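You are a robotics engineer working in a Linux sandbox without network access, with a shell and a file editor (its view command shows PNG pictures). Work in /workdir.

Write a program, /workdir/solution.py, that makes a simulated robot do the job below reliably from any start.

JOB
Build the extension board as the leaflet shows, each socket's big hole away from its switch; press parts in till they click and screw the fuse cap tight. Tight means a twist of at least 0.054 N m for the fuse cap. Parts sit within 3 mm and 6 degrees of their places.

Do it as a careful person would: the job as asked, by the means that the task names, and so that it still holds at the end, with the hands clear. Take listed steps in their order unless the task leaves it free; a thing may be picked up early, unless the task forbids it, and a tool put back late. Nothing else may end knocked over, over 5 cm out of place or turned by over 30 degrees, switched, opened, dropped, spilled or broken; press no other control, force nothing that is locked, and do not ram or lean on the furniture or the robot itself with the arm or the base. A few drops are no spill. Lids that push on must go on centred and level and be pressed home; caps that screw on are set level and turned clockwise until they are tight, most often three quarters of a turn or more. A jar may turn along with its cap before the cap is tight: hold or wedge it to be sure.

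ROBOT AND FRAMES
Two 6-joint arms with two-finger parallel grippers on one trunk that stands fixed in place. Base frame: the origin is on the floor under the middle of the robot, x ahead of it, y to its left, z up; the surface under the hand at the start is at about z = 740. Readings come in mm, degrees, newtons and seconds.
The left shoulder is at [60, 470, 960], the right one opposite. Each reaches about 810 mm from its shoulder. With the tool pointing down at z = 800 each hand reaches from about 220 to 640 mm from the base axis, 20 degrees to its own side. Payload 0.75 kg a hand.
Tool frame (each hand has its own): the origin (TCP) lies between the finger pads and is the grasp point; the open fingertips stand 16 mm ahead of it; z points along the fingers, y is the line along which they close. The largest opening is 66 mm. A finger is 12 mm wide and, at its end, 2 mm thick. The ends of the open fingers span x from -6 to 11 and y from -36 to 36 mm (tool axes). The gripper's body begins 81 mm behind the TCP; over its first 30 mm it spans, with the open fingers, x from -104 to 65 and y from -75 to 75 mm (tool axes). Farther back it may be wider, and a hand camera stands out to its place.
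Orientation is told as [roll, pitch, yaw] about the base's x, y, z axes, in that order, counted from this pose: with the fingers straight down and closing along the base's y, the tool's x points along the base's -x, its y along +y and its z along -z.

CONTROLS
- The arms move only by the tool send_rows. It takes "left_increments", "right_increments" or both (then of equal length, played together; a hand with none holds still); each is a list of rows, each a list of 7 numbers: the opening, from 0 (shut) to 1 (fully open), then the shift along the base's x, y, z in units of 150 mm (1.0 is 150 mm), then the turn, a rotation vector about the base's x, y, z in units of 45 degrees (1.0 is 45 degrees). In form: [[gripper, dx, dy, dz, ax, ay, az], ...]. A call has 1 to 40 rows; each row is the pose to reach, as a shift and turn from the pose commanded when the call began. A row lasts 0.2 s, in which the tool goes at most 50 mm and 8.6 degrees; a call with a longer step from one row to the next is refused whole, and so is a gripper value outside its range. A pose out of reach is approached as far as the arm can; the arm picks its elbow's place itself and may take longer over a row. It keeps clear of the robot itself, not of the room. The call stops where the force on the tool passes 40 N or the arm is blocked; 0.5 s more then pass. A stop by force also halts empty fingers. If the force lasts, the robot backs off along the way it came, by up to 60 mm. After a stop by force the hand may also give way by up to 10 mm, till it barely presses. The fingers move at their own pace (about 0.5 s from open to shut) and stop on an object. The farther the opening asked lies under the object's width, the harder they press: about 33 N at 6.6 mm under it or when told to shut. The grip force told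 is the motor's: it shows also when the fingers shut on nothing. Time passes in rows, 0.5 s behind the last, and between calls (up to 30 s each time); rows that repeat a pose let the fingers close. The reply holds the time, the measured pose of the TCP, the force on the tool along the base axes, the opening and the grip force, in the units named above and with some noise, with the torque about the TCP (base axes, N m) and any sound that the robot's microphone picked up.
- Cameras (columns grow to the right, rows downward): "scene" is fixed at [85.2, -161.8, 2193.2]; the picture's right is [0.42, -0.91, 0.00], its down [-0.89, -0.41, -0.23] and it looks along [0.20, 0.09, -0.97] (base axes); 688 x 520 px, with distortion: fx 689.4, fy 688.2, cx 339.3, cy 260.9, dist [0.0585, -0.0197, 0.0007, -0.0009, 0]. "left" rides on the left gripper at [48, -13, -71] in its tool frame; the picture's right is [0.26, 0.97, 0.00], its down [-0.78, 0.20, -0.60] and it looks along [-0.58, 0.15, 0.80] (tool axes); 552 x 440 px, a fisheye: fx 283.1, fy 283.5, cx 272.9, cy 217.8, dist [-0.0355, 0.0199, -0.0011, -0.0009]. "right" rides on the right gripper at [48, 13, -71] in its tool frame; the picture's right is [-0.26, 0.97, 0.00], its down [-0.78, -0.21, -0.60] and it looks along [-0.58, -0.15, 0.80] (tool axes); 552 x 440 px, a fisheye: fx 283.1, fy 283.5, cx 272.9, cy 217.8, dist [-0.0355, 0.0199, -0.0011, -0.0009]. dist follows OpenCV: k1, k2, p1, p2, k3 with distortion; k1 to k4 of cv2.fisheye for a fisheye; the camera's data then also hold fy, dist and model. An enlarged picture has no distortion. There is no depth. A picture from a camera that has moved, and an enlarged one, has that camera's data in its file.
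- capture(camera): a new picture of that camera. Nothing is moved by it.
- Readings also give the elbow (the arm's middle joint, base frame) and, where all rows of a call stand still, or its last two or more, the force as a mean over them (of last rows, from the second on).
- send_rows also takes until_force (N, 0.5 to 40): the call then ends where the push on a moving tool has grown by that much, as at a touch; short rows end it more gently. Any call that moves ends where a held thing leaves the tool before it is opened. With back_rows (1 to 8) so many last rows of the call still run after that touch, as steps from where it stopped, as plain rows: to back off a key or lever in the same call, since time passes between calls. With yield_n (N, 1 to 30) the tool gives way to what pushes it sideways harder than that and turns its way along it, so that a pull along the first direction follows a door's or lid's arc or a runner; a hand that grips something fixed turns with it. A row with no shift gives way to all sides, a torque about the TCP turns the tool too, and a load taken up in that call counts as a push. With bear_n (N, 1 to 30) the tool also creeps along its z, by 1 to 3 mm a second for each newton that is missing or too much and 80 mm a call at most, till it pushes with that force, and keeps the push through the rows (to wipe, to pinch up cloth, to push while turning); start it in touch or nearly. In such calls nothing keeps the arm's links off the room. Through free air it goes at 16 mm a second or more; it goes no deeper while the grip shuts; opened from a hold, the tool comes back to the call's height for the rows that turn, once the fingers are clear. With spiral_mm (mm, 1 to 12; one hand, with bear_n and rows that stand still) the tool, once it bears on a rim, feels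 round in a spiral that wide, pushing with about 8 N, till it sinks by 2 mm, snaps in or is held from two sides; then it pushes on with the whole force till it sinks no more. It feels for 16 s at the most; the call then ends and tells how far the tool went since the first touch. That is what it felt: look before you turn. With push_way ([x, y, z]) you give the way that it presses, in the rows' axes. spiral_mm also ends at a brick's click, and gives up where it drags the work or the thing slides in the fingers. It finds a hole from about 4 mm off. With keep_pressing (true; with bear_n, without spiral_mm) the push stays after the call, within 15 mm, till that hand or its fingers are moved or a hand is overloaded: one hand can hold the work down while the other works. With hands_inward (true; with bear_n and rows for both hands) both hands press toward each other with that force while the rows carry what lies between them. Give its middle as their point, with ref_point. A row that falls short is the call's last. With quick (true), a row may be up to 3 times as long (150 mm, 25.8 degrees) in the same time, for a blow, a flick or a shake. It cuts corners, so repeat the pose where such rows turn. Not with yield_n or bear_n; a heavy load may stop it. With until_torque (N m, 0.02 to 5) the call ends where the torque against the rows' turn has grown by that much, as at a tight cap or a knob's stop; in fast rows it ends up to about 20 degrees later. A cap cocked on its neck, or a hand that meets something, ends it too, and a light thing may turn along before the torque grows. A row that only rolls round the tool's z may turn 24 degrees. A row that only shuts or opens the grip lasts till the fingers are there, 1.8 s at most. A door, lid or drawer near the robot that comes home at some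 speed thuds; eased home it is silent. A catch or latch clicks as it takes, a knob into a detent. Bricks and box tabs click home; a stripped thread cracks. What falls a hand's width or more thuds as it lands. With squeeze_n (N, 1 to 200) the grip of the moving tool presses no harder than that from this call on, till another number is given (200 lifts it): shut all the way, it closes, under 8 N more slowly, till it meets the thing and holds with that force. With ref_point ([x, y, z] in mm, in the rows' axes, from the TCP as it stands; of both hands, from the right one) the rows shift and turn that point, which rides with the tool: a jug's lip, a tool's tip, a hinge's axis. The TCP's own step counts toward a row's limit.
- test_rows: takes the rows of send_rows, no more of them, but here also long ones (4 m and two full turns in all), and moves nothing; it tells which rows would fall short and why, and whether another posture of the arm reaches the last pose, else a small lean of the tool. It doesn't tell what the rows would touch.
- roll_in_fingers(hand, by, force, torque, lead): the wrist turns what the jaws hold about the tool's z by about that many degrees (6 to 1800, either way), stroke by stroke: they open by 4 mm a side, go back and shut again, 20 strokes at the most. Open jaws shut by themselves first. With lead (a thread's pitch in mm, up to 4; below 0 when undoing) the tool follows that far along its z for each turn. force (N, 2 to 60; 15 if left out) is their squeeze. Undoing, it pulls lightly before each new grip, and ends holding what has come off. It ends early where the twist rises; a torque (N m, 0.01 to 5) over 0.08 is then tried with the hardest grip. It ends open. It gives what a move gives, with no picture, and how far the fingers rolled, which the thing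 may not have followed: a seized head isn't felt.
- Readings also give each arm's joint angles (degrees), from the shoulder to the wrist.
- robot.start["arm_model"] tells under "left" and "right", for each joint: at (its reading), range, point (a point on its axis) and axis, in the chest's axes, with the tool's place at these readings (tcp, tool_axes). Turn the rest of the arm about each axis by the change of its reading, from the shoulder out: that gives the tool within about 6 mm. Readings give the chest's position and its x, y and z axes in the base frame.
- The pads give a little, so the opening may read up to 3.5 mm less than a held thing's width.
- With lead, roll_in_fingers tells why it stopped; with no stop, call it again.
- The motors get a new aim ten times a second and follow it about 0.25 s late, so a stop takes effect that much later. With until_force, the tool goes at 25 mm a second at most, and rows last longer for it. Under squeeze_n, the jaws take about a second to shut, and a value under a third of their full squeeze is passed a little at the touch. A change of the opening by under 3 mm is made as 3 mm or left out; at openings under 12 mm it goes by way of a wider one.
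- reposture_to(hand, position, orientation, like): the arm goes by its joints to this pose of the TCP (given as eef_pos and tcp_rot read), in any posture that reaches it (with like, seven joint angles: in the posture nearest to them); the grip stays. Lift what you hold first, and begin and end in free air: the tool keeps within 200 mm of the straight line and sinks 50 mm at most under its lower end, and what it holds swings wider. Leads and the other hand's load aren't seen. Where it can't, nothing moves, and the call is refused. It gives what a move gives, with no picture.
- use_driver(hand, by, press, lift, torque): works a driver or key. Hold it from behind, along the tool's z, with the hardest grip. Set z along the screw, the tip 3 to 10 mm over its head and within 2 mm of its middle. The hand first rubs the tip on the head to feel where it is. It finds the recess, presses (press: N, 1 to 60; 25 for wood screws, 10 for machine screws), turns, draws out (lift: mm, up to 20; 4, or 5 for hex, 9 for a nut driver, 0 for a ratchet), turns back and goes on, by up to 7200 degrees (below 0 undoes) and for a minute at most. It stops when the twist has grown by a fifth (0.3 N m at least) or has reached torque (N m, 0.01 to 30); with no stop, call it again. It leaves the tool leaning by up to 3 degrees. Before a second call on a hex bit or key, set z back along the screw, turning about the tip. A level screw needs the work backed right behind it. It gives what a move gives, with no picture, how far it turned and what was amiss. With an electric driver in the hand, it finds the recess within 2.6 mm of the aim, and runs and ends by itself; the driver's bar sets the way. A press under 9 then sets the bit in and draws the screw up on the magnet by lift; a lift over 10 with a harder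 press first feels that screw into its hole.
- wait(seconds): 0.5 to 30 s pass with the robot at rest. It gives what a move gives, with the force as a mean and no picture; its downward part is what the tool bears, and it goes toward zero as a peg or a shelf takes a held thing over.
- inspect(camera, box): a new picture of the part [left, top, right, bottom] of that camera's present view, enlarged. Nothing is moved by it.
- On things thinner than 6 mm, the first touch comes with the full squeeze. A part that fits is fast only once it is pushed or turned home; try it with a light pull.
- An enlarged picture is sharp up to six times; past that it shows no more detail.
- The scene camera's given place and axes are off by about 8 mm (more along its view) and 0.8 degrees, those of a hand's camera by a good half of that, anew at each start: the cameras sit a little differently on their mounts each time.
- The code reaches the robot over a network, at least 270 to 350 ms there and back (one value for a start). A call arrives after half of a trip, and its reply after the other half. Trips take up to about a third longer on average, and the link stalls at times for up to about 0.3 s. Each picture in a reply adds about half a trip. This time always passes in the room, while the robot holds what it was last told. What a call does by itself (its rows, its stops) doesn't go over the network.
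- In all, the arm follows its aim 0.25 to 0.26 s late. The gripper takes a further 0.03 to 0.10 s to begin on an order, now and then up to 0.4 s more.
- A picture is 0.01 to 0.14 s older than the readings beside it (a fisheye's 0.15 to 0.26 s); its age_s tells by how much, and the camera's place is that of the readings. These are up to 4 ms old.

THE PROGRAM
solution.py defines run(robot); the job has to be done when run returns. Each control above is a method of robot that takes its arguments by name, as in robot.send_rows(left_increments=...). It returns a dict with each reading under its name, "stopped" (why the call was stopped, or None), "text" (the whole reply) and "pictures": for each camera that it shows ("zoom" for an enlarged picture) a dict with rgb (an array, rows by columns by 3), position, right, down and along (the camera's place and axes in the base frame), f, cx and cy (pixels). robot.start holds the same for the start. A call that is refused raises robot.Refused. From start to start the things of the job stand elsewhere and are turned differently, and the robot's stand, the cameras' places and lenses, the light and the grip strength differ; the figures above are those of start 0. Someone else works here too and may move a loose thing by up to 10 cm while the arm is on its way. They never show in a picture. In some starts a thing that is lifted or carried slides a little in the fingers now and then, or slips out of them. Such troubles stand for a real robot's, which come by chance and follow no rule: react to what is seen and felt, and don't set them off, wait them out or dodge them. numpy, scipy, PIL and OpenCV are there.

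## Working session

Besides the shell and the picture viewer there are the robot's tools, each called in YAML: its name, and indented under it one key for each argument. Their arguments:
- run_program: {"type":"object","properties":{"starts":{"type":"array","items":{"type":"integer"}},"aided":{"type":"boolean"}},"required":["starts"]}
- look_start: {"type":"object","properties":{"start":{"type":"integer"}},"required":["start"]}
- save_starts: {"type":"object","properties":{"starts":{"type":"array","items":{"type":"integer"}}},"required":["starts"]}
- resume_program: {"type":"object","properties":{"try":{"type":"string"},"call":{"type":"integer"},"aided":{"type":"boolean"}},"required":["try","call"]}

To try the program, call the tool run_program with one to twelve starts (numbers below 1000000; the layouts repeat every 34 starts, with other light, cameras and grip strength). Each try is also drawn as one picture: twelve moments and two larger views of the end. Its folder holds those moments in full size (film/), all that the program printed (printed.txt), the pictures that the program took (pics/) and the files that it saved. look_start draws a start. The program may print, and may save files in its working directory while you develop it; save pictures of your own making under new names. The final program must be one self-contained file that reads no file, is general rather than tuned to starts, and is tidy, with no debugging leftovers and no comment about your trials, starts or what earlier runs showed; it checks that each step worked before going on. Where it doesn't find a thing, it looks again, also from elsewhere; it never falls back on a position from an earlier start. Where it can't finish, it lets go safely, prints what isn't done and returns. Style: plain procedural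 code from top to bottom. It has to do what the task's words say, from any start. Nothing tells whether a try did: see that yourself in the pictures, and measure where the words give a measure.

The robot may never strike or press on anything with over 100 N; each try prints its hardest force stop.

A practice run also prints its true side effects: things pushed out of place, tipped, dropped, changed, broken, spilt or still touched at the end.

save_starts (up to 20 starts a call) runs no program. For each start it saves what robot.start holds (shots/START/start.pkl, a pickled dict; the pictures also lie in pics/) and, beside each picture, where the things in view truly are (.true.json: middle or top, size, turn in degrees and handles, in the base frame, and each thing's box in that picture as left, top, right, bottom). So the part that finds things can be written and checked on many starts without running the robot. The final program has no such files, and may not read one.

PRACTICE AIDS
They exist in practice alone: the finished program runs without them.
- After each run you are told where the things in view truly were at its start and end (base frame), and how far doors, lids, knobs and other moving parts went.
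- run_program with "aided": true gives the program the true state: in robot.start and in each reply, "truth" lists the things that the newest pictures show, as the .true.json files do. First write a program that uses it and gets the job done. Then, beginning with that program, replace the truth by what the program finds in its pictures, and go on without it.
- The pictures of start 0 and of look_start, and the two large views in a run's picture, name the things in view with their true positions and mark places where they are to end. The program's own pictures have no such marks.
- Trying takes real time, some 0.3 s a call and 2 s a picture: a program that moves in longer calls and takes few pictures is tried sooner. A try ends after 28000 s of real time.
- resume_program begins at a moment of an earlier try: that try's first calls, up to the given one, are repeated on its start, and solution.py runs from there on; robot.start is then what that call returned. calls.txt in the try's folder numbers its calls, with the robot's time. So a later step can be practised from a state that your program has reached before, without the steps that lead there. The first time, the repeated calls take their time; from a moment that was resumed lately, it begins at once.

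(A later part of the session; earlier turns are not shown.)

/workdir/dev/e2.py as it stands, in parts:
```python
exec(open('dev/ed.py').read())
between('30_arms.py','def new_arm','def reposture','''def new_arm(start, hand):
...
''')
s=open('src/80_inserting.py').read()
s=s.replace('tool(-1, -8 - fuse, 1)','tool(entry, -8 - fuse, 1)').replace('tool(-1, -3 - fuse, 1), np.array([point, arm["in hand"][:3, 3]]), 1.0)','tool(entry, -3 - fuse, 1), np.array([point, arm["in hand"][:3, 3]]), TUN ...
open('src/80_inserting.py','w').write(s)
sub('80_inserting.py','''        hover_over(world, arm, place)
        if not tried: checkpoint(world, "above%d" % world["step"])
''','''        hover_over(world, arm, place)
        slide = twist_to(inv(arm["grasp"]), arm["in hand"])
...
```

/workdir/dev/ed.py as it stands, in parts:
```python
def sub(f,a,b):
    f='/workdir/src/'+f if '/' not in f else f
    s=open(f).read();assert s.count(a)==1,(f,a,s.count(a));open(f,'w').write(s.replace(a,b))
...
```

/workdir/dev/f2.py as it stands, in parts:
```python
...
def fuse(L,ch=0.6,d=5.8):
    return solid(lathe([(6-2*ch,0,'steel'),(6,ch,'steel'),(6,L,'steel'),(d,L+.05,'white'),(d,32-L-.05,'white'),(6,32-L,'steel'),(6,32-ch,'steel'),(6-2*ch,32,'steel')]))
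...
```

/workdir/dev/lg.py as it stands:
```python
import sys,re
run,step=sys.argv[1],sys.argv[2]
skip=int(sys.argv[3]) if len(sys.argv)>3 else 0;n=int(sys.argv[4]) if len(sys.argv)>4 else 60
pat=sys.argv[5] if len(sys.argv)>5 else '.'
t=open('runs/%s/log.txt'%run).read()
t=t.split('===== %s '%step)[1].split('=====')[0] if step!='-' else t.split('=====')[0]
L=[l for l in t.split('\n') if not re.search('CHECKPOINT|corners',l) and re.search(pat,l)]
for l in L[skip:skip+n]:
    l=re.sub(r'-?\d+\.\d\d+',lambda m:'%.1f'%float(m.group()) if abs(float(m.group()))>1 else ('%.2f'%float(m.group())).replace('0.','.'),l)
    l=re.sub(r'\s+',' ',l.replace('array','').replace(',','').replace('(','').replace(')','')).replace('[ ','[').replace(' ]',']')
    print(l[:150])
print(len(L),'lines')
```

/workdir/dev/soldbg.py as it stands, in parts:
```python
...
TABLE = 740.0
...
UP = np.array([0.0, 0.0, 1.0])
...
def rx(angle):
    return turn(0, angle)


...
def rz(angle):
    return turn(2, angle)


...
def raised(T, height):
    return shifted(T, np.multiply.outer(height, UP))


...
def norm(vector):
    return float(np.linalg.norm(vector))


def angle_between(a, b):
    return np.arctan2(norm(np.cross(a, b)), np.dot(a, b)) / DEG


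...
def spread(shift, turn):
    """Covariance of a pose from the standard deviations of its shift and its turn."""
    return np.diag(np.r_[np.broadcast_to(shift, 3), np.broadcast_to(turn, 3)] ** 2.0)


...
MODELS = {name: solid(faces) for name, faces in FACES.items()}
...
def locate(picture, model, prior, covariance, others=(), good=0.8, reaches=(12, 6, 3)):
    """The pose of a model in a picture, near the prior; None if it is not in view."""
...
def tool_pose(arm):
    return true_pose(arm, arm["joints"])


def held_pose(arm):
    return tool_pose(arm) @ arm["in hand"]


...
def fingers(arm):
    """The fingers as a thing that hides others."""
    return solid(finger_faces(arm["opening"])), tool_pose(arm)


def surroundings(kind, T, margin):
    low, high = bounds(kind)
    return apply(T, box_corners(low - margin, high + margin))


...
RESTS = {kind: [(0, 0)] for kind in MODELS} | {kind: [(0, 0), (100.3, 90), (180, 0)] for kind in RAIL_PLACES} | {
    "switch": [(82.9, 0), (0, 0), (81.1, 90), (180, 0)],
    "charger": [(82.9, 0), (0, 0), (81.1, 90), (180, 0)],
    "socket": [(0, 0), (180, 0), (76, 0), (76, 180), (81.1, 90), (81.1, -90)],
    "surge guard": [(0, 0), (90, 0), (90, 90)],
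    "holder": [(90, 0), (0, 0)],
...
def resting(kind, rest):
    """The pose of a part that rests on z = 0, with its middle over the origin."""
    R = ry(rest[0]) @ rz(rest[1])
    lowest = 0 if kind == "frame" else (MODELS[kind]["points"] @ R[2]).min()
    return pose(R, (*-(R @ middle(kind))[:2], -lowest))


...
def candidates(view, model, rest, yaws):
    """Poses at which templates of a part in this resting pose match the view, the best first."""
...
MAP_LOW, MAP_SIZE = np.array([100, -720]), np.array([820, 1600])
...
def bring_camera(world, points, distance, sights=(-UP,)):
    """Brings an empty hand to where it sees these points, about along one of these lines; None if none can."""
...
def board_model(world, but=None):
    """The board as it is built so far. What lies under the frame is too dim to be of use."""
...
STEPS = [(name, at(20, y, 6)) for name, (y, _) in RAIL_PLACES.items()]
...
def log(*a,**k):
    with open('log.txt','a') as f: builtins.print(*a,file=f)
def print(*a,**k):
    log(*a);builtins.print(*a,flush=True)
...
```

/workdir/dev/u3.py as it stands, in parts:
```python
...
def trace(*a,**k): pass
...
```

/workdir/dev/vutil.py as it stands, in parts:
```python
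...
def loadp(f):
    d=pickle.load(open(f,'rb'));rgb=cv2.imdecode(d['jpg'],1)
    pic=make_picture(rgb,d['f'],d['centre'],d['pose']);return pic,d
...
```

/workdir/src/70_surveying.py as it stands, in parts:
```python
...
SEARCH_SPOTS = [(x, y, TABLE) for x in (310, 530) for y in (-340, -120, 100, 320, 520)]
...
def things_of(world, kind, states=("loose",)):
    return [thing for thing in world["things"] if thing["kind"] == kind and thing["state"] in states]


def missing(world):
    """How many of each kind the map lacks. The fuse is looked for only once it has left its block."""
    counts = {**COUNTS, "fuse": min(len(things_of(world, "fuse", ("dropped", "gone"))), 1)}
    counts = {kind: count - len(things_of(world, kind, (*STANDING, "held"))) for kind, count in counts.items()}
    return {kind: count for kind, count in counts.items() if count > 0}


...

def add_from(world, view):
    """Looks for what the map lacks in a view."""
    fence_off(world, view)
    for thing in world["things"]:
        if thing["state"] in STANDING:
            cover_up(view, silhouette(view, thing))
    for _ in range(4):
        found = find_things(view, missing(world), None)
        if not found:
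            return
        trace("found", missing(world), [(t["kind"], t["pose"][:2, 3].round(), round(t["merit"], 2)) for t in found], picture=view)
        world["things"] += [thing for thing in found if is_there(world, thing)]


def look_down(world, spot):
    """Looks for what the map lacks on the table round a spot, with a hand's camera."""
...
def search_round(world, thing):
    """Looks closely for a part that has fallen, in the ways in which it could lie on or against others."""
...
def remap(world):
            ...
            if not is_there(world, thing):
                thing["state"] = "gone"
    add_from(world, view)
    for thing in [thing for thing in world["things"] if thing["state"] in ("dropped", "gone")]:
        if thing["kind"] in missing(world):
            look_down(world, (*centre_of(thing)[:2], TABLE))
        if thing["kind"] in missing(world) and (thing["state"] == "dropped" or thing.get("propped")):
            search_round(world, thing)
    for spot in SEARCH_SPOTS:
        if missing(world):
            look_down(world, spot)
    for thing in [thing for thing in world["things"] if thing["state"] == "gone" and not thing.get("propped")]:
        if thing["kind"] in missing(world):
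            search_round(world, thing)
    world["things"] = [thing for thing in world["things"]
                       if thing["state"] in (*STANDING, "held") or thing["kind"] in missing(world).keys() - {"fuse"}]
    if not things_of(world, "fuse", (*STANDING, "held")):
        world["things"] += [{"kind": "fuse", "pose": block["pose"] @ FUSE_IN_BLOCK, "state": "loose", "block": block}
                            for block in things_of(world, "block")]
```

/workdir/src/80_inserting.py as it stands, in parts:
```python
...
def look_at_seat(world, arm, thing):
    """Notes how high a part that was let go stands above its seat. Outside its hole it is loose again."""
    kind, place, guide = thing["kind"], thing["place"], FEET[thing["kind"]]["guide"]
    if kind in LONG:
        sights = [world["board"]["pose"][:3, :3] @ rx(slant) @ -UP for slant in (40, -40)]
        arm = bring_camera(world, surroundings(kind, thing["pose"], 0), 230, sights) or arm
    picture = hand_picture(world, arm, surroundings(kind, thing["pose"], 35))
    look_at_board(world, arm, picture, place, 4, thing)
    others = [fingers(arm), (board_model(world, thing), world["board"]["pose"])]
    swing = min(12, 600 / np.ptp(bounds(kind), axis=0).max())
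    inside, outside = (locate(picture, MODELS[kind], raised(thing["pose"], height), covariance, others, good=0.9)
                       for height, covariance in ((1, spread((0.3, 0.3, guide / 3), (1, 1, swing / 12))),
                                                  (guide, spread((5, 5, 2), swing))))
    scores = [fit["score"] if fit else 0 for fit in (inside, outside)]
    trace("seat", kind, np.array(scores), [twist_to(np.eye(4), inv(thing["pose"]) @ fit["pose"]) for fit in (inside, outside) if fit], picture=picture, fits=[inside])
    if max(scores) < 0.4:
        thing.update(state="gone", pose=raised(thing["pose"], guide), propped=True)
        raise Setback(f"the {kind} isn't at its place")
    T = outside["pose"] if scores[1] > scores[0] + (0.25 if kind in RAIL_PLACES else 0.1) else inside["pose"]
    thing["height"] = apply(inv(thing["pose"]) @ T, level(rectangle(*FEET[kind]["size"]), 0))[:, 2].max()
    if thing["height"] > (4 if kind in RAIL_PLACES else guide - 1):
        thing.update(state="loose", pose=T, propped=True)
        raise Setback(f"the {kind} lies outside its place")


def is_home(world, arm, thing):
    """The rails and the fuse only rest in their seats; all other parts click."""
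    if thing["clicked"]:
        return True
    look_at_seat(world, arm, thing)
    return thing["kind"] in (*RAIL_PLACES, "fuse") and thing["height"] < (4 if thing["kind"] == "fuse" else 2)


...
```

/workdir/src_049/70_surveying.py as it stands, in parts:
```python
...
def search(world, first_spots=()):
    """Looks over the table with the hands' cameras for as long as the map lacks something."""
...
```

```bash
cd /workdir; python3 dev/lg.py 079_start88 17 0 120 'plan|Setb|above|dipped|in\?|neck|slid|board now|ROBOT|TRIES|seat'
```

```text
[854] neck 10.6 [.52 .36 .48 .11 -.33 .17] [-15.5 -19.0 -.69] 
[855] slid [-15.6 -19.3 -1.1] [-0.8 8.6 3.7] 
[856] slid [-2.2 -3.1 -.83] [-1.7 8.3 1.9] 
[857] slid [3.6 3.9 -.76] [-3.7 7. 0.7] 
[869] board now [-8.4 -20.9 0. 0. 0. 3.2] [4.8 4.9 0.] 
[869] plan fuse right True 7.1 6 16 [593.9 -42.6 744.] [413.7 156.7 788.5] tilts [35 35] 
[884] above [-0. -1.] [-1.8 .36 -5.5 24.0 -.13 -.07] 
[886] dipped [-1.2 0.9 0.3 24.1 -0.3 -.19] [-1.5 -2.6 4.4] 
[891] in? 21.6 [.83 -.63 21.4 .46 3.3 .04] 
[902] above [0. 1.] [-.15 -.16 -2.5 -23.6 -.08 .12] 
[904] dipped [-.44 -1.6 -1.5 -23.9 -.49 .07] [-3.8 -4.5 6.6] 
[909] in? 23.6 [1.1 3.1 22.8 -11.9 3.3 -.37] 
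[919] above [-0. -1.] [-.83 -.39 -1.9 24.2 .05 .12] 
[921] dipped [-.59 1.3 -1.9 24.4 -.67 .14] [1.4 0.9 6.3] 
[924] in? 24.4 [.77 1.5 23.2 24.6 -.52 -0.3] 
[935] above [0. 1.] [-.57 .24 -2.6 -23.8 0. -.14] 
[938] dipped [-.97 -.72 -0.8 -24.1 -.37 -0.2] [-0.7 0.6 4.5] 
[943] in? 16.6 [2.0 -4.0 15.7 -12.2 4.7 -1.4] 
[955] above [.71 -.71] [.41 -.19 -3.9 17.2 16.9 .07] 
[958] dipped [1.7 .73 .58 17.5 16.4 -.17] [2. 2.7 5.8] 
[964] in? 20.9 [1.6 .43 20.6 -.59 5.5 .09] 
Setback: the fuse doesn't go in.
[985] above [-0. -1.] [-.05 -.75 -1.2 23.7 .16 -.01] 
[988] dipped [-.24 .07 3.5 23.9 0.1 -.12] [-0.9 -1.4 2.5] 
[995] in? 7.3 [.25 -.88 7.2 -.97 0.2 .08] 
[995] TRIES fuse 1 
[998] seat fuse [.87 .54] [[-.02 0.2 .76 -.07 -.46 0.3] [-4.9 3.5 19.0 .35 -45.1 8.2]] #243
27 lines
```

```bash
cd /workdir; cat > dev/u4.py <<'E'
import re,glob,sys,numpy as np
np.set_printoptions(precision=1,suppress=True,linewidth=200,floatmode='fixed')
step=sys.argv[1];rows=[]
num=lambda s:np.array([float(x) for x in re.findall(r'-?\d+\.\d*(?:e-?\d+)?',s)])
for f in sorted(glob.glob('runs/06[45]*/log.txt')+glob.glob('runs/07[179]*/log.txt')):
    t=open(f).read()
    if '===== %s '%step not in t: continue
    t=t.split('===== %s '%step)[1].split('=====')[0];cur=None
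    L=t.split('\n')
    for i,l in enumerate(L):
        if '] plan' in l: tilt=l.split('tilts')[1]
        if '] above' in l: cur={'a':num(l.split(']')[2]),'s':[]}
        if cur and '] dipped' in l: cur['d']=num(l.split(']')[1]);cur['f']=num(l.split(']')[2])
        if cur and '] stage' in l: cur['s'].append(num(l.split(']')[1]))
        if cur and '] in?' in l: rows.append((int('TRIES' in L[i+1]),f.split('/')[1],tilt,cur));cur=None
rows.sort(key=lambda r:(r[0],r[3]['d'][2]))
for ok,f,tilt,c in rows: print(ok,f[:3],f[9:],tilt.split(',')[1][:3],c['a'][:3],c['d'][:3],np.array([s[2] for s in c['s']]),np.array([s[0] for s in c['s']]))
E
python3 dev/u4.py 17
```

```text
0 077 80  15 [-0.1  0.3 -3.0] [-0.1  1.3 -2.6] [-2.5] [-0.5]
0 077 80  15 [-0.1 -0.2 -3.1] [ 0.3  0.5 -2.4] [-2.2] [0.4]
0 077 80  15 [-0.1  0.2 -4.0] [ 0.5 -0.1 -2.0] [-1.9] [0.7]
0 079 88  35 [-0.8 -0.4 -1.9] [-0.6  1.3 -1.9] [-1.9] [-0.5]
0 077 80  15 [ 0.3 -0.1 -3.4] [ 0.2  1.0 -1.8] [-1.5] [0.2]
0 077 80  15 [ 0.1  1.0 -2.8] [-1.4  1.9 -1.8] [-1.7] [-1.8]
0 071 66  40 [ 0.2 -0.2 -3.9] [-0.5 -1.3 -1.6] [-1.2 -1.7] [-0.5 -0.5]
0 077 80  15 [-0.4 -0.7 -2.8] [-0.3  0.1 -1.6] [-1.4] [-0.2]
0 079 88  35 [-0.1 -0.2 -2.5] [-0.4 -1.6 -1.5] [-1.3 -1.7] [0.5 2.0]
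0 077 80  15 [ 0.5  0.5 -2.9] [ 0.2  1.3 -1.5] [-0.7 -0.7] [1.1 1.0]
0 077 80  15 [-0.4 -0.7 -2.1] [ 0.3 -0.2 -1.3] [-1.1 -0.9] [0.7 0.5]
0 077 80  15 [-0.4  0.2 -3.4] [-1.1  1.2 -1.1] [-0.9 -1.1] [-1.0 -1.3]
0 077 80  15 [-0.1 -0.3 -3.2] [-0.1  0.8 -1.1] [-0.8 -0.7] [-0.4 -0.6]
0 077 80  15 [-0.7  0.3 -3.5] [-0.1  0.7 -1.1] [-1.0 -0.6] [-0.2 -0.0]
0 077 80  15 [ 0.1  0.8 -3.0] [-0.0  1.3 -0.9] [-0.5 -0.7] [-0.3 -0.6]
0 077 80  15 [-0.5  0.3 -3.7] [-0.8  0.6 -0.8] [-0.7 -1.1] [-1.4 -1.9]
0 077 80  15 [ 0.1  0.4 -3.3] [-0.1  1.1 -0.8] [-0.9 -0.7] [-0.2 -0.5]
0 079 88  35 [-0.6  0.2 -2.6] [-1.0 -0.7 -0.8] [-0.6 -0.9] [-0.5 -0.1]
0 077 80  15 [-0.5 -1.3 -2.5] [-0.3 -0.4 -0.8] [-0.9 -0.5] [0.2 0.3]
0 077 80  15 [-0.5  0.4 -2.8] [-0.1  0.8 -0.7] [-0.7 -0.6] [-0.0 -0.1]
0 077 80  15 [ 0.5 -0.2 -2.0] [-0.5  0.6 -0.6] [-0.5 -0.4] [-0.7 -1.3]
0 077 80  15 [-0.0  0.5 -4.2] [ 0.6  1.0 -0.5] [-0.2 -0.4] [0.7 0.6]
0 077 80  15 [-0.0 -0.2 -2.3] [-0.4  0.6 -0.5] [-0.5 -0.5] [-0.9 -1.8]
0 079 80  15 [-0.1 -0.3 -3.7] [ 0.1  0.3 -0.5] [-0.5 -0.3] [0.2 0.2]
0 077 80  15 [ 0.1  0.1 -2.2] [ 0.4  1.1 -0.5] [-0.5 -0.4] [0.9 0.8]
0 077 80  15 [-2.5 -1.0 -1.7] [-1.7 -1.0 -0.5] [-0.6 -0.6] [-1.1  0.6]
0 077 80  15 [-1.0 -0.1 -3.7] [-1.6  0.1 -0.5] [-0.5 -0.6] [-2.0 -2.6]
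0 077 80  15 [-0.5  0.0 -3.7] [-0.1  1.0 -0.4] [-0.5 -0.3] [-0.3 -0.4]
0 077 80  15 [-0.1 -0.1 -2.4] [-0.1  0.8 -0.4] [-0.4 -0.1  0.1] [-0.1 -0.6 -0.9]
0 077 80  15 [-0.7 -0.3 -2.8] [-0.7  0.7 -0.4] [0.1 0.1 0.3] [-0.2 -0.0 -0.8]
0 077 80  15 [-0.5  0.3 -3.0] [-1.4  0.8 -0.3] [-0.2 -0.2] [-1.7 -2.2]
0 079 80  15 [-0.5  0.2 -3.5] [-0.9  1.1 -0.2] [-0.2 -0.2  0.0] [-1.4 -1.6 -1.9]
0 065 45  15 [ 0.1  0.9 -3.9] [-0.4  1.3 -0.2] [-0.1 -0.3] [-0.3  0.3]
0 077 80  15 [-0.4  0.7 -3.3] [-0.3  1.4 -0.1] [0.1 0.1 0.5] [-0.4 -0.8 -1.2]
0 077 80  15 [-0.4  0.5 -2.6] [-0.7  1.3 -0.0] [-0.0  0.1  0.4] [-0.9 -0.9 -1.3]
0 071 60  5] [-0.6  0.8 -3.7] [-0.7  1.2 -0.0] [ 0.4 -0.1 -0.6] [-0.4 -0.2 -0.2]
0 065 54  40 [-0.6 -0.7 -1.8] [1.2 0.6 0.0] [ 0.1 -0.1 -0.4] [0.9 2.6 7.0]
0 077 80  15 [-0.7 -0.7 -1.6] [0.4 0.1 0.1] [0.1 0.3 0.3] [0.7 0.4 4.3]
0 077 80  15 [ 0.3  0.3 -2.7] [0.7 0.3 0.1] [ 0.2 -0.1 -0.1] [1.2 1.0 2.2]
0 077 80  15 [-0.2 -0.5 -3.2] [-1.1  0.0  0.2] [0.2 0.1 0.3] [-1.5 -1.9 -1.9]
0 077 80  15 [-0.0 -1.1 -2.9] [ 0.2 -0.7  0.2] [0.2 0.2 0.7] [ 0.1  0.0 -0.4]
0 077 80  15 [-0.1 -0.3 -2.1] [-0.4 -0.6  0.3] [ 0.2  0.1 -0.3] [0.1 1.4 3.8]
0 077 89  5] [-1.1  1.3 -2.4] [-1.3  1.8  0.3] [ 0.4 -0.1 -0.4] [-1.2 -0.7  0.6]
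0 079 88  35 [-1.8  0.4 -5.5] [-1.2  0.9  0.3] [ 0.8  0.5 -0.3] [-0.3  0.6  2.2]
0 079 80  15 [ 0.2 -0.5 -3.4] [-0.4 -0.3  0.3] [0.5 0.4 0.1] [-0.7 -1.3 -1.2]
0 077 80  15 [ 0.1  0.8 -3.2] [-1.2  1.1  0.4] [0.3 0.2 0.2] [-1.6 -2.1 -2.4]
0 077 80  15 [-1.6 -0.0 -1.3] [-0.7  0.2  0.4] [0.4 0.5 0.6] [0.0 0.9 0.7]
0 077 80  15 [-0.7 -0.1 -1.5] [ 0.4 -0.1  0.4] [0.4 0.3 0.0] [0.9 1.6 3.4]
0 077 89  5] [-0.2 -0.8 -3.5] [-1.1 -1.9  0.5] [ 0.6  0.3 -0.4] [-1.4 -1.6 -1.6]
0 079 101  30 [ 1.2 -2.5 -1.6] [2.8 0.6 0.5] [ 0.5 -1.1] [3.0 5.8]
0 071 60  5] [ 0.1 -0.6 -3.4] [ 0.3 -0.9  0.6] [0.8 0.6 0.3] [0.7 1.5 1.7]
0 079 88  35 [ 0.4 -0.2 -3.9] [1.7 0.7 0.6] [0.7 0.7 0.0] [2.1 3.0 4.1]
0 077 80  15 [-1.1 -2.1 -3.0] [-1.1 -2.8  0.6] [0.8 1.1 1.0 1.1] [-0.7  2.4  4.0  4.0]
0 077 80  15 [-0.6 -3.3 -1.4] [-0.4 -4.0  0.7] [ 0.8  1.1 -0.1] [0.0 1.1 2.5]
0 077 80  15 [-1.0  0.1 -2.6] [-0.9  0.0  0.7] [ 0.8  0.5 -0.0] [-1.1 -1.6 -1.8]
0 079 80  15 [-1.3 -0.8 -2.5] [-1.2 -1.4  0.7] [ 0.5  0.3 -0.1] [-0.4  1.6  3.2]
0 077 80  15 [-0.0  0.2 -2.4] [-0.8  0.4  0.9] [0.8 0.6 0.3] [-1.0 -1.3 -1.5]
0 065 53  30 [-0.6 -1.0 -3.4] [-1.7 -1.2  1.1] [1.2 0.9 0.2] [-1.8 -1.4 -1.0]
0 077 81  10 [-0.3  0.6 -3.5] [-0.3  1.2  1.3] [1.3 0.9 0.7] [-0.1  0.5  0.5]
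0 079 101  30 [-0.9  0.4 -3.4] [-0.4  1.4  1.4] [ 1.4  0.6 -0.0] [0.2 0.9 7.8]
0 065 54  40 [-0.3 -0.6 -2.0] [-0.4 -1.3  2.4] [ 3.2  1.1 -0.5] [-0.8  0.7  6.7]
1 079 80  15 [ 0.0  0.2 -3.5] [ 0.1  1.1 -0.3] [ 0.2  0.1  4.9 13.4] [-0.1 -0.5 -1.5 -1.8]
1 077 92  25 [-0.4 -0.7 -3.3] [ 1.1 -0.7  0.3] [2.7 4.5 6.4 8.6] [1.1 2.8 3.1 3.3]
1 071 72  20 [-0.0  1.0 -3.7] [-0.6  1.7  0.6] [ 0.7  5.3  7.5 14.2] [-0.7 -0.1  1.0  0.0]
1 079 95  25 [-0.3  1.0 -4.1] [0.0 0.5 0.7] [ 3.9  5.0  6.4 12.8] [-1.0 -0.3  1.0  0.0]
1 065 45  15 [-0.8  1.1 -3.1] [-1.5  0.2  0.9] [ 1.3  6.5  8.1 14.8] [-1.2 -0.6  0.7 -0.0]
1 077 89  5] [-1.0 -0.1 -2.9] [-1.7 -0.1  1.0] [ 1.4  6.5  6.9 14.3] [-1.6 -0.3  1.2 -0.1]
1 064 97  30 [-0.8  0.4 -3.8] [-1.0  0.8  1.2] [2.3 4.5 5.0 9.0] [-0.3 -0.2  0.2  0.0]
1 065 52  20 [ 0.3 -0.1 -2.8] [-0.5  0.5  1.3] [ 1.6  1.4  7.8 15.4] [-0.5 -0.1  0.7  0.1]
1 065 46  15 [-0.6 -0.7 -2.8] [-1.9 -0.1  1.6] [ 1.8  3.0  4.9 13.0] [-2.0 -1.6 -0.8 -1.2]
1 077 90  10 [-0.7 -1.0 -3.0] [-1.0 -0.5  1.7] [ 3.8  4.0  5.4 11.9] [-0.8 -0.4  0.8  0.5]
1 064 42  15 [-0.4 -0.5 -3.6] [-1.0 -0.1  1.7] [ 2.5  1.2  1.4 11.3] [-1.3 -0.3  0.1 -0.8]
1 079 100  35 [-0.9 -0.0 -3.8] [-1.6 -0.0  1.7] [ 3.8  4.5  4.9 10.4] [-0.7  0.3  1.1 -0.3]
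1 064 36  25 [-0.5  0.7 -2.9] [-0.3 -0.1  1.8] [ 3.1  4.4  5.1 11.4] [0.1 1.9 2.2 1.9]
1 077 76  15 [ 0.1  0.2 -2.9] [-0.9 -0.2  1.9] [ 3.8  3.7  4.7 13.3] [-1.8 -0.5  0.1  0.0]
1 065 43  15 [-0.5  0.7 -3.2] [-0.6 -0.1  1.9] [ 4.1  3.4  4.5 12.5] [-1.1  0.0  0.5  0.0]
1 065 49  0] [-0.7  0.2 -3.1] [-0.3  0.3  1.9] [ 3.8  5.0  5.2 12.3] [-1.1 -0.6  0.2  0.5]
1 071 69  10 [-0.9 -0.6 -3.4] [-1.0  0.0  1.9] [ 4.1  3.9  5.8 12.8] [ 0.4  1.1  1.3 -0.1]
1 077 87  35 [-0.6  0.4 -1.4] [-0.6  0.4  1.9] [ 3.7  3.2  3.6 11.6] [-0.8  0.2  0.5 -0.3]
1 079 101  55 [-0.2 -0.3 -2.1] [-0.4  0.0  2.0] [ 3.4  4.4  5.6 13.1] [-0.8  0.7  1.5  1.0]
1 065 44  15 [-1.4 -0.2 -2.6] [-1.7  0.0  2.1] [ 3.0  3.9  5.4 12.4] [-1.6 -0.8  0.1 -1.0]
1 071 66  40 [-0.8  0.6 -2.2] [-1.1  0.2  2.1] [ 2.9  3.1  4.6 12.7] [-0.8  0.1  0.9  0.0]
1 077 79  10 [-0.8  0.0 -3.1] [-0.8 -0.1  2.1] [ 3.6  3.8  5.8 13.1] [-1.0  0.0  0.8 -0.6]
1 064 39  15 [-0.1  0.3 -2.7] [-0.7  0.2  2.1] [ 2.8  3.8  5.5 12.3] [-0.8 -0.0  0.7 -0.7]
1 071 58  25 [-0.9 -0.1 -3.1] [-1.0 -0.1  2.1] [ 3.9  3.7  5.6 12.5] [-1.6 -0.0  0.7 -0.0]
1 065 53  30 [-1.3  0.3 -2.6] [-1.9 -0.1  2.2] [ 4.6  4.9  5.9 11.4] [-1.1 -0.3  0.6  0.1]
1 064 35  10 [-0.5  0.0 -3.7] [-0.1  0.6  2.2] [ 3.6  4.5  4.9 12.1] [-0.2  0.3  1.2 -0.1]
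1 077 86  20 [-0.8 -0.0 -3.6] [-0.9 -0.4  2.2] [ 2.8  3.9  6.0 11.7] [-0.8 -0.5  0.4 -1.0]
1 065 55  5] [ 0.0 -0.2 -2.3] [ 0.1 -0.4  2.3] [ 3.8  4.1  5.1 13.6] [-0.2  0.6  1.3  1.2]
1 077 81  10 [ 0.1  0.0 -3.4] [-0.3  0.2  2.3] [ 3.8  4.9  6.8 13.7] [-0.4 -0.4  0.6 -0.4]
1 079 85  15 [-0.7  1.1 -3.7] [-0.8  0.6  2.4] [ 2.8  4.0  5.5 13.7] [-0.8 -0.3  0.8  0.1]
1 079 94  5] [-0.9  0.7 -2.8] [-0.7  1.0  2.4] [ 2.9  3.7  4.6 12.9] [-0.4 -0.1  0.4  0.1]
1 079 96  30 [-1.0  0.6 -2.8] [-1.6  1.5  2.4] [2.1 2.3 4.0 9.3] [-1.7 -0.4 -0.4 -1.2]
1 064 98  20 [-0.1 -0.1 -1.1] [-0.8  0.1  2.5] [3.6 4.3 5.7 8.2] [-1.1 -0.4  0.4 -0.3]
1 079 91  10 [-1.0  0.2 -3.6] [-0.5  0.1  2.5] [ 2.9  4.2  6.3 14.5] [-0.6 -0.1  1.1  0.5]
1 071 59  5] [-0.9 -0.0 -3.3] [-0.3 -0.2  2.5] [ 3.8  3.8  5.6 11.9] [0.1 0.8 1.8 0.7]
1 065 47  15 [-0.2  0.3 -3.1] [-0.8 -0.2  2.5] [ 3.9  4.3  5.9 13.2] [-0.8 -0.1  0.7 -0.4]
1 071 56  10 [-0.9  0.3 -2.7] [-1.4 -0.1  2.7] [ 3.8  4.1  5.9 13.9] [-1.7 -0.8  0.0 -1.4]
1 071 60  5] [-0.1 -0.2 -3.5] [-0.7 -0.6  2.7] [ 3.8  4.4  6.3 14.1] [-0.9 -0.4  0.8 -0.3]
1 071 71  15 [-0.8  0.1 -3.0] [-0.6 -0.3  2.7] [ 3.0  3.0  4.8 12.7] [-0.9 -0.0  0.3 -0.5]
1 071 62  30 [-0.1  0.2 -3.1] [-1.0 -0.3  2.9] [ 4.3  4.1  5.4 14.1] [-1.7 -0.7  0.4 -0.3]
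1 064 38  20 [-0.9  0.9 -3.7] [-0.8  0.5  3.0] [ 3.4  4.0  5.1 12.5] [-1.0 -0.2  0.7 -0.2]
1 079 99  10 [ 0.2  0.3 -3.3] [-0.7  0.5  3.0] [ 3.7  3.7  5.4 13.1] [-0.7  0.2  0.8 -0.3]
1 065 51  15 [ 0.3 -0.0 -3.7] [-1.9 -0.1  3.2] [ 3.3  5.3  6.2 14.2] [-2.0 -1.8  0.0 -0.1]
1 079 88  35 [-0.1 -0.8 -1.2] [-0.2  0.1  3.5] [ 4.8  2.5  4.2 13.3] [-0.7  0.8  1.1  0.6]
1 071 70  25 [-0.7  0.3 -2.3] [-0.7  0.1  3.7] [ 3.9  4.2  5.7 12.7] [-0.8  0.6  1.3  0.1]
1 064 37  15 [-0.8  1.2 -3.6] [-1.7 -0.1  3.8] [ 3.9  6.2  7.5 14.0] [-1.7 -1.2  0.1 -1.9]
1 071 65  15 [-0.8  0.9 -2.0] [-1.8  0.8  4.0] [ 4.2  5.4  8.1 14.7] [-1.9 -0.8  0.2 -1.1]
1 065 54  40 [-1.4 -0.8 -1.2] [-0.8 -1.1  4.4] [ 4.8  3.6  4.6 10.4] [-1.0  0.4  1.2  0.8]
```

```bash
cd /workdir; grep -h "seat fuse" runs/06[45]*/log.txt runs/07*/log.txt | sed -E 's/.*seat fuse (\[[^]]*\]).*/\1/' | tr '\n' ' '; cat > dev/u5.py <<'E'
exec(open('/workdir/dev/vutil.py').read())
import re
place=dict(STEPS)['fuse']
for run in sorted(glob.glob('runs/079_*')):
    t=open(run+'/log.txt').read()
    if '===== 18' not in t: continue
    out=[]
    for step in (16,17,18):
        s=t.split('===== %d '%step)[1].split('=====')[0]
        ns=[int(n) for n in re.findall(r'\] board [\d.]+ .*#(\d+)',s)]
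        for n in (ns[-2:] if step==16 else [ns[0],ns[-1]] if step==17 else ns[:1]):
            pic,d=loadp(run+'/p%03d.pkl'%n)
            arm=min(d['arms'].values(),key=lambda a:norm(tool_pose(a)[:3,3]-pic['pose'][:3,3]))
            B=d['fits'][0];w={'things':d['things']};fuse=next((x for x in d['things'] if x['kind']=='fuse'),None)
            others=[fingers(arm),(board_model(w,fuse),B)]+([(MODELS[arm['held']['kind']],held_pose(arm))] if arm['held'] else [])
            T=B@place;f=locate(pic,MODELS['fuse'],raised(T,1),spread((.3,.3,20/3),1),others,good=.9)
            sight=angle_between(pic['pose'][:3,3]-T[:3,3],UP)
            out.append('%d:%s'%(step,f and '%.2f h%.0f a%.0f n%d'%(f['score'],(f['pose']-T)[2,3],sight,f['seen'].sum())))
    print(run[9:],' | '.join(out))
E
python3 dev/u5.py
```

```text
[0.89 0.83] [0.78 0.7 ] [0.89 0.48] [0.83 0.45] [0.82 0.54] [0.8  0.58] [0.8  0.46] [0.83 0.48] [0.82 0.59] [0.84 0.69] [0.81 0.52] [0.84 0.41] [0.78 0.58] [0.77 0.44] [0.88 0.69] [0.81 0.48] [0.86 0.69] [0.81 0.51] [0.84 0.49] [0.83 0.88] [0.84 0.7 ] [0.88 0.87] [0.83 0.7 ] [0.89 0.59] [0.76 0.78] [0.88 0.72] [0.89 0.55] [0.78 0.48] [0.82 0.42] [0.82 0.86] [0.88 0.69] [0.85 0.49] [0.8  0.49] [0.85 0.54] [0.95 0.91] [0.82 0.74] [0.93 0.81] [0.81 0.72] [0.82 0.58] [0.77 0.47] [0.82 0.48] [0.81 0.74] [0.92 0.87] [0.91 0.76] [0.85 0.76] [0.82 0.46] [0.85 0.83] [0.   0.75] [0.74 0.54] [0.83 0.56] [0.87 0.54] [0.88 0.83] [0.89 0.83] [0.81 0.44] [0.87 0.43] [0.75 0.67] [0.77 0.73] start100 16:0.70 h-12 a45 n27 | 16:None | 17:0.51 h-8 a35 n171 | 17:0.84 h-0 a41 n211 | 18:0.65 h2 a16 n196
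start80 16:0.54 h-5 a45 n64 | 16:0.49 h-9 a46 n98 | 17:0.54 h-6 a26 n163 | 17:0.79 h1 a27 n216 | 18:0.68 h-12 a20 n81
start85 16:0.75 h-11 a48 n24 | 16:None | 17:0.53 h-10 a21 n182 | 17:0.82 h2 a21 n266 | 18:0.75 h1 a15 n166
start88 16:None | 16:None | 17:0.53 h-7 a15 n139 | 17:0.81 h1 a36 n249 | 18:0.79 h0 a15 n244
start91 16:0.74 h-12 a45 n27 | 16:None | 17:0.51 h-5 a11 n222 | 17:0.86 h0 a11 n215 | 18:0.76 h4 a17 n225
start94 16:0.64 h-10 a48 n25 | 16:None | 17:0.47 h-7 a13 n205 | 17:0.90 h2 a13 n256 | 18:0.77 h2 a17 n210
start95 16:0.72 h-7 a50 n47 | 16:None | 17:0.58 h-7 a32 n156 | 17:0.77 h1 a33 n229 | 18:0.72 h1 a20 n217
start96 16:0.96 h-11 a54 n23 | 16:None | 17:0.54 h-8 a36 n161 | 17:0.89 h1 a34 n245 | 18:0.86 h-0 a17 n202
start99 16:None | 16:None | 17:0.47 h-5 a12 n244 | 17:0.76 h2 a15 n270 | 18:0.64 h1 a17 n220
```

```bash
cd /workdir; cat > dev/u6.py <<'E'
import re,glob,numpy as np,collections
D=collections.defaultdict(list)
for f in sorted(glob.glob('runs/06[45]*/log.txt')+glob.glob('runs/07*/log.txt')):
    for l in open(f):
        m=re.search(r'\] seat ([a-z ]+) \[([^\]]*)\] \[array\(\[([^\]]*)\]',l)
        if m: D[m.group(1).split()[-1]].append((float(m.group(3).split(',')[2]),[float(x) for x in m.group(2).split()],f[5:16]))
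for k,v in D.items():
    v.sort();print(k,len(v),v[:4],v[-2:])
E
python3 dev/u6.py
```

```text
rail 172 [(-0.18, [0.51, 0.57], '065_start43'), (-0.11, [0.77, 0.71], '064_start35'), (-0.05, [0.76, 0.74], '071_start69'), (0.07, [0.71, 0.71], '077_start81')] [(1.45, [0.51, 0.61], '065_start43'), (5.09, [0.53, 0.61], '077_start85')]
cover 51 [(0.42, [0.92, 0.91], '079_start95'), (0.56, [0.91, 0.79], '065_start46'), (0.67, [0.92, 0.91], '071_start60'), (0.71, [0.94, 0.92], '077_start81')] [(1.33, [0.93, 0.93], '064_start35'), (1.46, [0.93, 0.95], '079_start80')]
fuse 57 [(-0.54, [0.89, 0.59], '071_start58'), (-0.42, [0.8, 0.49], '071_start71'), (-0.36, [0.8, 0.46], '064_start42'), (0.01, [0.85, 0.54], '071_start72')] [(6.65, [0.88, 0.87], '071_start56'), (19.73, [0.0, 0.75], '079_start10')]
cap 241 [(-0.48, [0.93, 0.69], '077_start86'), (-0.47, [0.8, 0.59], '071_start66'), (-0.44, [0.75, 0.64], '071_start70'), (-0.44, [0.97, 0.81], '079_start99')] [(4.94, [0.78, 0.78], '065_start44'), (5.01, [0.8, 0.75], '077_start87')]
lamp 2 [(0.92, [0.8, 0.62], '064_start37'), (1.87, [0.81, 0.55], '079_start10')] [(0.92, [0.8, 0.62], '064_start37'), (1.87, [0.81, 0.55], '079_start10')]
guard 8 [(-3.09, [0.77, 0.99], '064_start42'), (0.34, [0.88, 0.96], '064_start39'), (0.54, [0.95, 0.96], '079_start10'), (0.67, [0.94, 0.97], '065_start53')] [(1.09, [0.94, 0.97], '079_start99'), (1.35, [0.92, 0.92], '079_start93')]
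switch 6 [(1.93, [1.0, 0.86], '065_start54'), (1.98, [1.0, 0.79], '077_start88'), (2.28, [1.0, 0.83], '071_start68'), (2.62, [0.99, 0.82], '065_start51')] [(2.78, [1.0, 0.76], '065_start53'), (2.81, [1.0, 0.84], '064_start42')]
frame 3 [(2.71, [0.47, 0.74], '077_start80'), (2.88, [0.73, 0.75], '071_start66'), (4.44, [0.4, 0.71], '079_start80')] [(2.88, [0.73, 0.75], '071_start66'), (4.44, [0.4, 0.71], '079_start80')]
holder 1 [(12.15, [0.82, 0.84], '077_start87')] [(12.15, [0.82, 0.84], '077_start87')]
socket 2 [(1.58, [0.99, 0.68], '079_start93'), (1.64, [0.99, 0.81], '079_start10')] [(1.58, [0.99, 0.68], '079_start93'), (1.64, [0.99, 0.81], '079_start10')]
```

```bash
cd /workdir; cp -r src src_bak_079; python3 - <<'E'
exec(open('dev/ed.py').read())
sub('src/80_inserting.py','''    scores = [fit["score"] if fit else 0 for fit in (inside, outside)]
    trace("seat"''','''    scores = [fit["score"] if fit and (fit["pose"] - thing["pose"])[2, 3] > -4 else 0 for fit in (inside, outside)]
    trace("seat"''')
sub('src/80_inserting.py','''def is_home(world, arm, thing):''','''def look_into_holder(world, fuse):
    """A fuse that was lost over its holder may have gone in. Only a look from the side shows that."""
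    place = dict(STEPS)["fuse"]
    inside = {**fuse, "state": "seated", "place": place, "pose": world["board"]["pose"] @ place, "clicked": False}
    arm = bring_camera(world, surroundings("fuse", inside["pose"], 5), 140, rz(np.arange(0, 360, 30)) @ rx(35) @ -UP)
    if arm:
        with contextlib.suppress(Setback):
            look_at_seat(world, arm, inside)
            fuse.update(inside)


def is_home(world, arm, thing):''')
sub('src/70_surveying.py','''    add_from(world, view)
    for thing in [thing for thing in world["things"] if thing["state"] in ("dropped", "gone")]:
''','''    for fuse in things_of(world, "fuse", ("dropped", "gone")):
        if "tried" in fuse:
            look_into_holder(world, fuse)
    add_from(world, view)
    for thing in [thing for thing in world["things"] if thing["state"] in ("dropped", "gone")]:
''')
sub('src/70_surveying.py','''    for spot in SEARCH_SPOTS:
        if missing(world):
            look_down(world, spot)
''','''    for spot in SEARCH_SPOTS:
        if missing(world):
            look_down(world, spot)
    for kind in missing(world).keys() - {"fuse"}:
        for T in candidates(view, MODELS[kind], resting(kind, RESTS[kind][0]), np.arange(0, 360, 6))[:2]:
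            if kind in missing(world):
                search_round(world, {"kind": kind, "pose": T})
''')
E
grep -n "def sub" -A8 dev/ed.py
```

```text
1:def sub(f,a,b):
2-    f='/workdir/src/'+f if '/' not in f else f
3-    s=open(f).read();assert s.count(a)==1,(f,a,s.count(a));open(f,'w').write(s.replace(a,b))
4-def between(f,a,b,new):
5-    f='/workdir/src/'+f if '/' not in f else f
6-    s=open(f).read();i=s.index(a);j=s.index(b,i+1) if b else len(s);open(f,'w').write(s[:i]+new+s[j:])
```

```bash
cd /workdir; mkdir -p dev/cache; cat > dev/u7.py <<'E'
exec(open('/workdir/dev/vutil.py').read())
_b=borne;L=[]
def borne(*a):
    r=_b(*a);L.append(r);return r
def trace(*a,**k): pass
is_there=lambda w,t:False
for a in sys.argv[1:]:
    run,k=a.split(':')
    pic,d=loadp('runs/%s/p%03d.pkl'%(run,int(k)));kind=d['tag'][1]
    arm=min(d['arms'].values(),key=lambda a:norm(tool_pose(a)[:3,3]-pic['pose'][:3,3]))
    hand_picture=lambda *a:pic;bring_camera=lambda *a:arm
    th=[t for t in d['things'] if t['kind']==kind and t['state'] in('dropped','gone')][-1]
    w={'things':d['things'],'room':np.full(MAP_SIZE,TABLE,np.float32)}
    search_round(w,th);pickle.dump(L[-1],open('dev/cache/%s_%s.pkl'%(run,k),'wb'))
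E
(python3 dev/u7.py 062_start67:108 065_start48:35 065_start49:201 068_start47:27 069_start47:82 071_start60:62 079_start102:55 > v/a.log 2>&1 &) ; time python3 dev/u7.py 064_start98:165 065_start51:249 068_start47:41 071_start72:76 077_start92:67 079_start99:70 2>&1 | tail -3; cat v/a.log; ls dev/cache
```

```text
Still running in the background as job /tmp/bash_jobs.1000/4cdafa1e8cfe (pid 9627).
```

```bash
cd /workdir; cat dev/r_ck.py dev/which.py; cat src/30_arms.py | sed -n 60,141p; cat v/a.log; ls dev/cache
```

```text
def run(robot):
    d,ck,step=RESUME
    world=restore(robot,'/workdir/runs/%s/ck_%s.pkl'%(d,ck))
    PREP(world)
    for number,(kind,place) in list(enumerate(STEPS))[step:LAST+1]:
        world['step']=number;trace('=====',number,kind)
        if not persist(world,fit_part,kind,place): print('not done',kind);break
        checkpoint(world,'done%d'%number)
    persist(world,withdraw)
RESUME=('077_start76','done17',18);LAST=18
def PREP(world): pass
def lag(q, way):
    """By how much the aims lead the joints while these move this way (-1 to 1 for each)."""
    load = 0.84 * np.sin((q[1] + 11) * DEG) + 0.62 * np.sin((q[1] + q[2]) * DEG)
    load += 0.07 * (ry(q[1] + q[2]) @ rz(q[3]) @ ry(q[4]))[0, 2]
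    friction = np.array([0.15, 0.15 + 0.6 * abs(load), 0.36, 0.17, 0.21, 0.1])
    return np.array([0, -0.03 - load, -0.42, 0, 0, 0]) + friction * way


def strain(arm, q, point, force):
    """By how much the aims lead the joints while this point of the tool pushes with a force."""
    local = apply(inv(true_pose(arm, q)), point)
    motion = (apply(true_pose(arm, q + np.eye(6) * 0.01), local[None])[:, 0] - point) / (10 * DEG)
    return motion @ force / STIFFNESS / DEG


def given_pose(picture):
    axes = np.array([picture["right"], picture["down"], picture["along"]]).T
    return pose(Rotation.from_matrix(axes).as_matrix(), picture["position"])


def read_pose(reply, hand):
    roll, pitch, yaw = reply[hand + "_tcp_rot"]
    return pose(rz(yaw) @ ry(pitch) @ rx(roll) @ DOWN, reply[hand + "_eef_pos"])


def take_readings(world, reply):
    for hand, arm in world["arms"].items():
        arm["joints"] = backward(hand, read_pose(reply, hand))
        arm["opening"] = reply[hand + "_opening"]
        arm["force"] = np.array(reply[hand + "_wrist_force"])
    return reply


def new_arm(start, hand):
    """The camera's given place is shifted against the tool's reading, by the same amount in all postures."""
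    lens, read = start["pictures"][hand], read_pose(start, hand)
    camera = pose((inv(read) @ given_pose(lens))[:3, :3], CAMERA_PLACES[hand])
    return {"hand": hand, "offsets": np.zeros(6), "foot": np.eye(4), "lens error": np.eye(4), "lens": lens,
            "camera": camera, "camera shift": (given_pose(lens) - read @ camera)[:3, 3],
            "bias": np.zeros(6), "grip": FULL_OPENING, "held": None, "clicks": 0}


def reposture(world, arm, q):
    """Goes to joint angles through free air. Afterwards the commanded pose is known again."""
    T = forward(arm["hand"], q)
    sign = -1 if arm["hand"] == "left" else 1
    reply = world["robot"].reposture_to(
        hand=arm["hand"], position=T[:3, 3].tolist(),
        orientation=Rotation.from_matrix(T[:3, :3] @ DOWN).as_euler("xyz", degrees=True).tolist(),
        like=[float(angle) for angle in (sign * q[0], q[1], 0, q[2], sign * q[3], q[4], sign * q[5])])
    arm.update(aim=q, target=q, way=np.zeros(6), unsure=False)
    return take_readings(world, reply)


def play(world, arm, aims, **options):
    """Sends the motors through these aims, one to a row or more where the step is long."""
    hand = arm["hand"]
    path = [arm["aim"]]
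    for q in aims:
        count = 1
        while True:
            steps = np.linspace(path[-1], q, count + 1)
            poses = forward(hand, steps)
            twists = [twist_to(A, B) for A, B in zip(poses, poses[1:])]
            longest = max(max(norm(twist[:3]) / 46, norm(twist[3:]) / 8.2) for twist in twists)
            if longest <= 1:
                break
            count = max(count + 1, int(count * longest))
        path += list(steps[1:])
    for first in range(0, len(path) - 1, 40):
        poses = forward(hand, np.array(path[first:first + 41]))
        rows = [[arm["grip"] / FULL_OPENING, *(twist_to(poses[0], T) / np.repeat((150, 45), 3)).tolist()]
                for T in poses[1:]]
        reply = take_readings(world, world["robot"].send_rows(**{hand + "_increments": rows}, **options))
        arm["aim"] = path[first + len(rows)]
        arm["clicks"] += reply["text"].count("snap")
        if reply["stopped"] or "out of reach" in reply["text"]:
            arm.update(aim=arm["joints"], target=arm["joints"], way=np.zeros(6), unsure=True)
            break
    return reply


062_start67_108.pkl
064_start98_165.pkl
065_start48_35.pkl
065_start49_201.pkl
065_start51_249.pkl
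068_start47_27.pkl
068_start47_41.pkl
071_start72_76.pkl
077_start92_67.pkl
```

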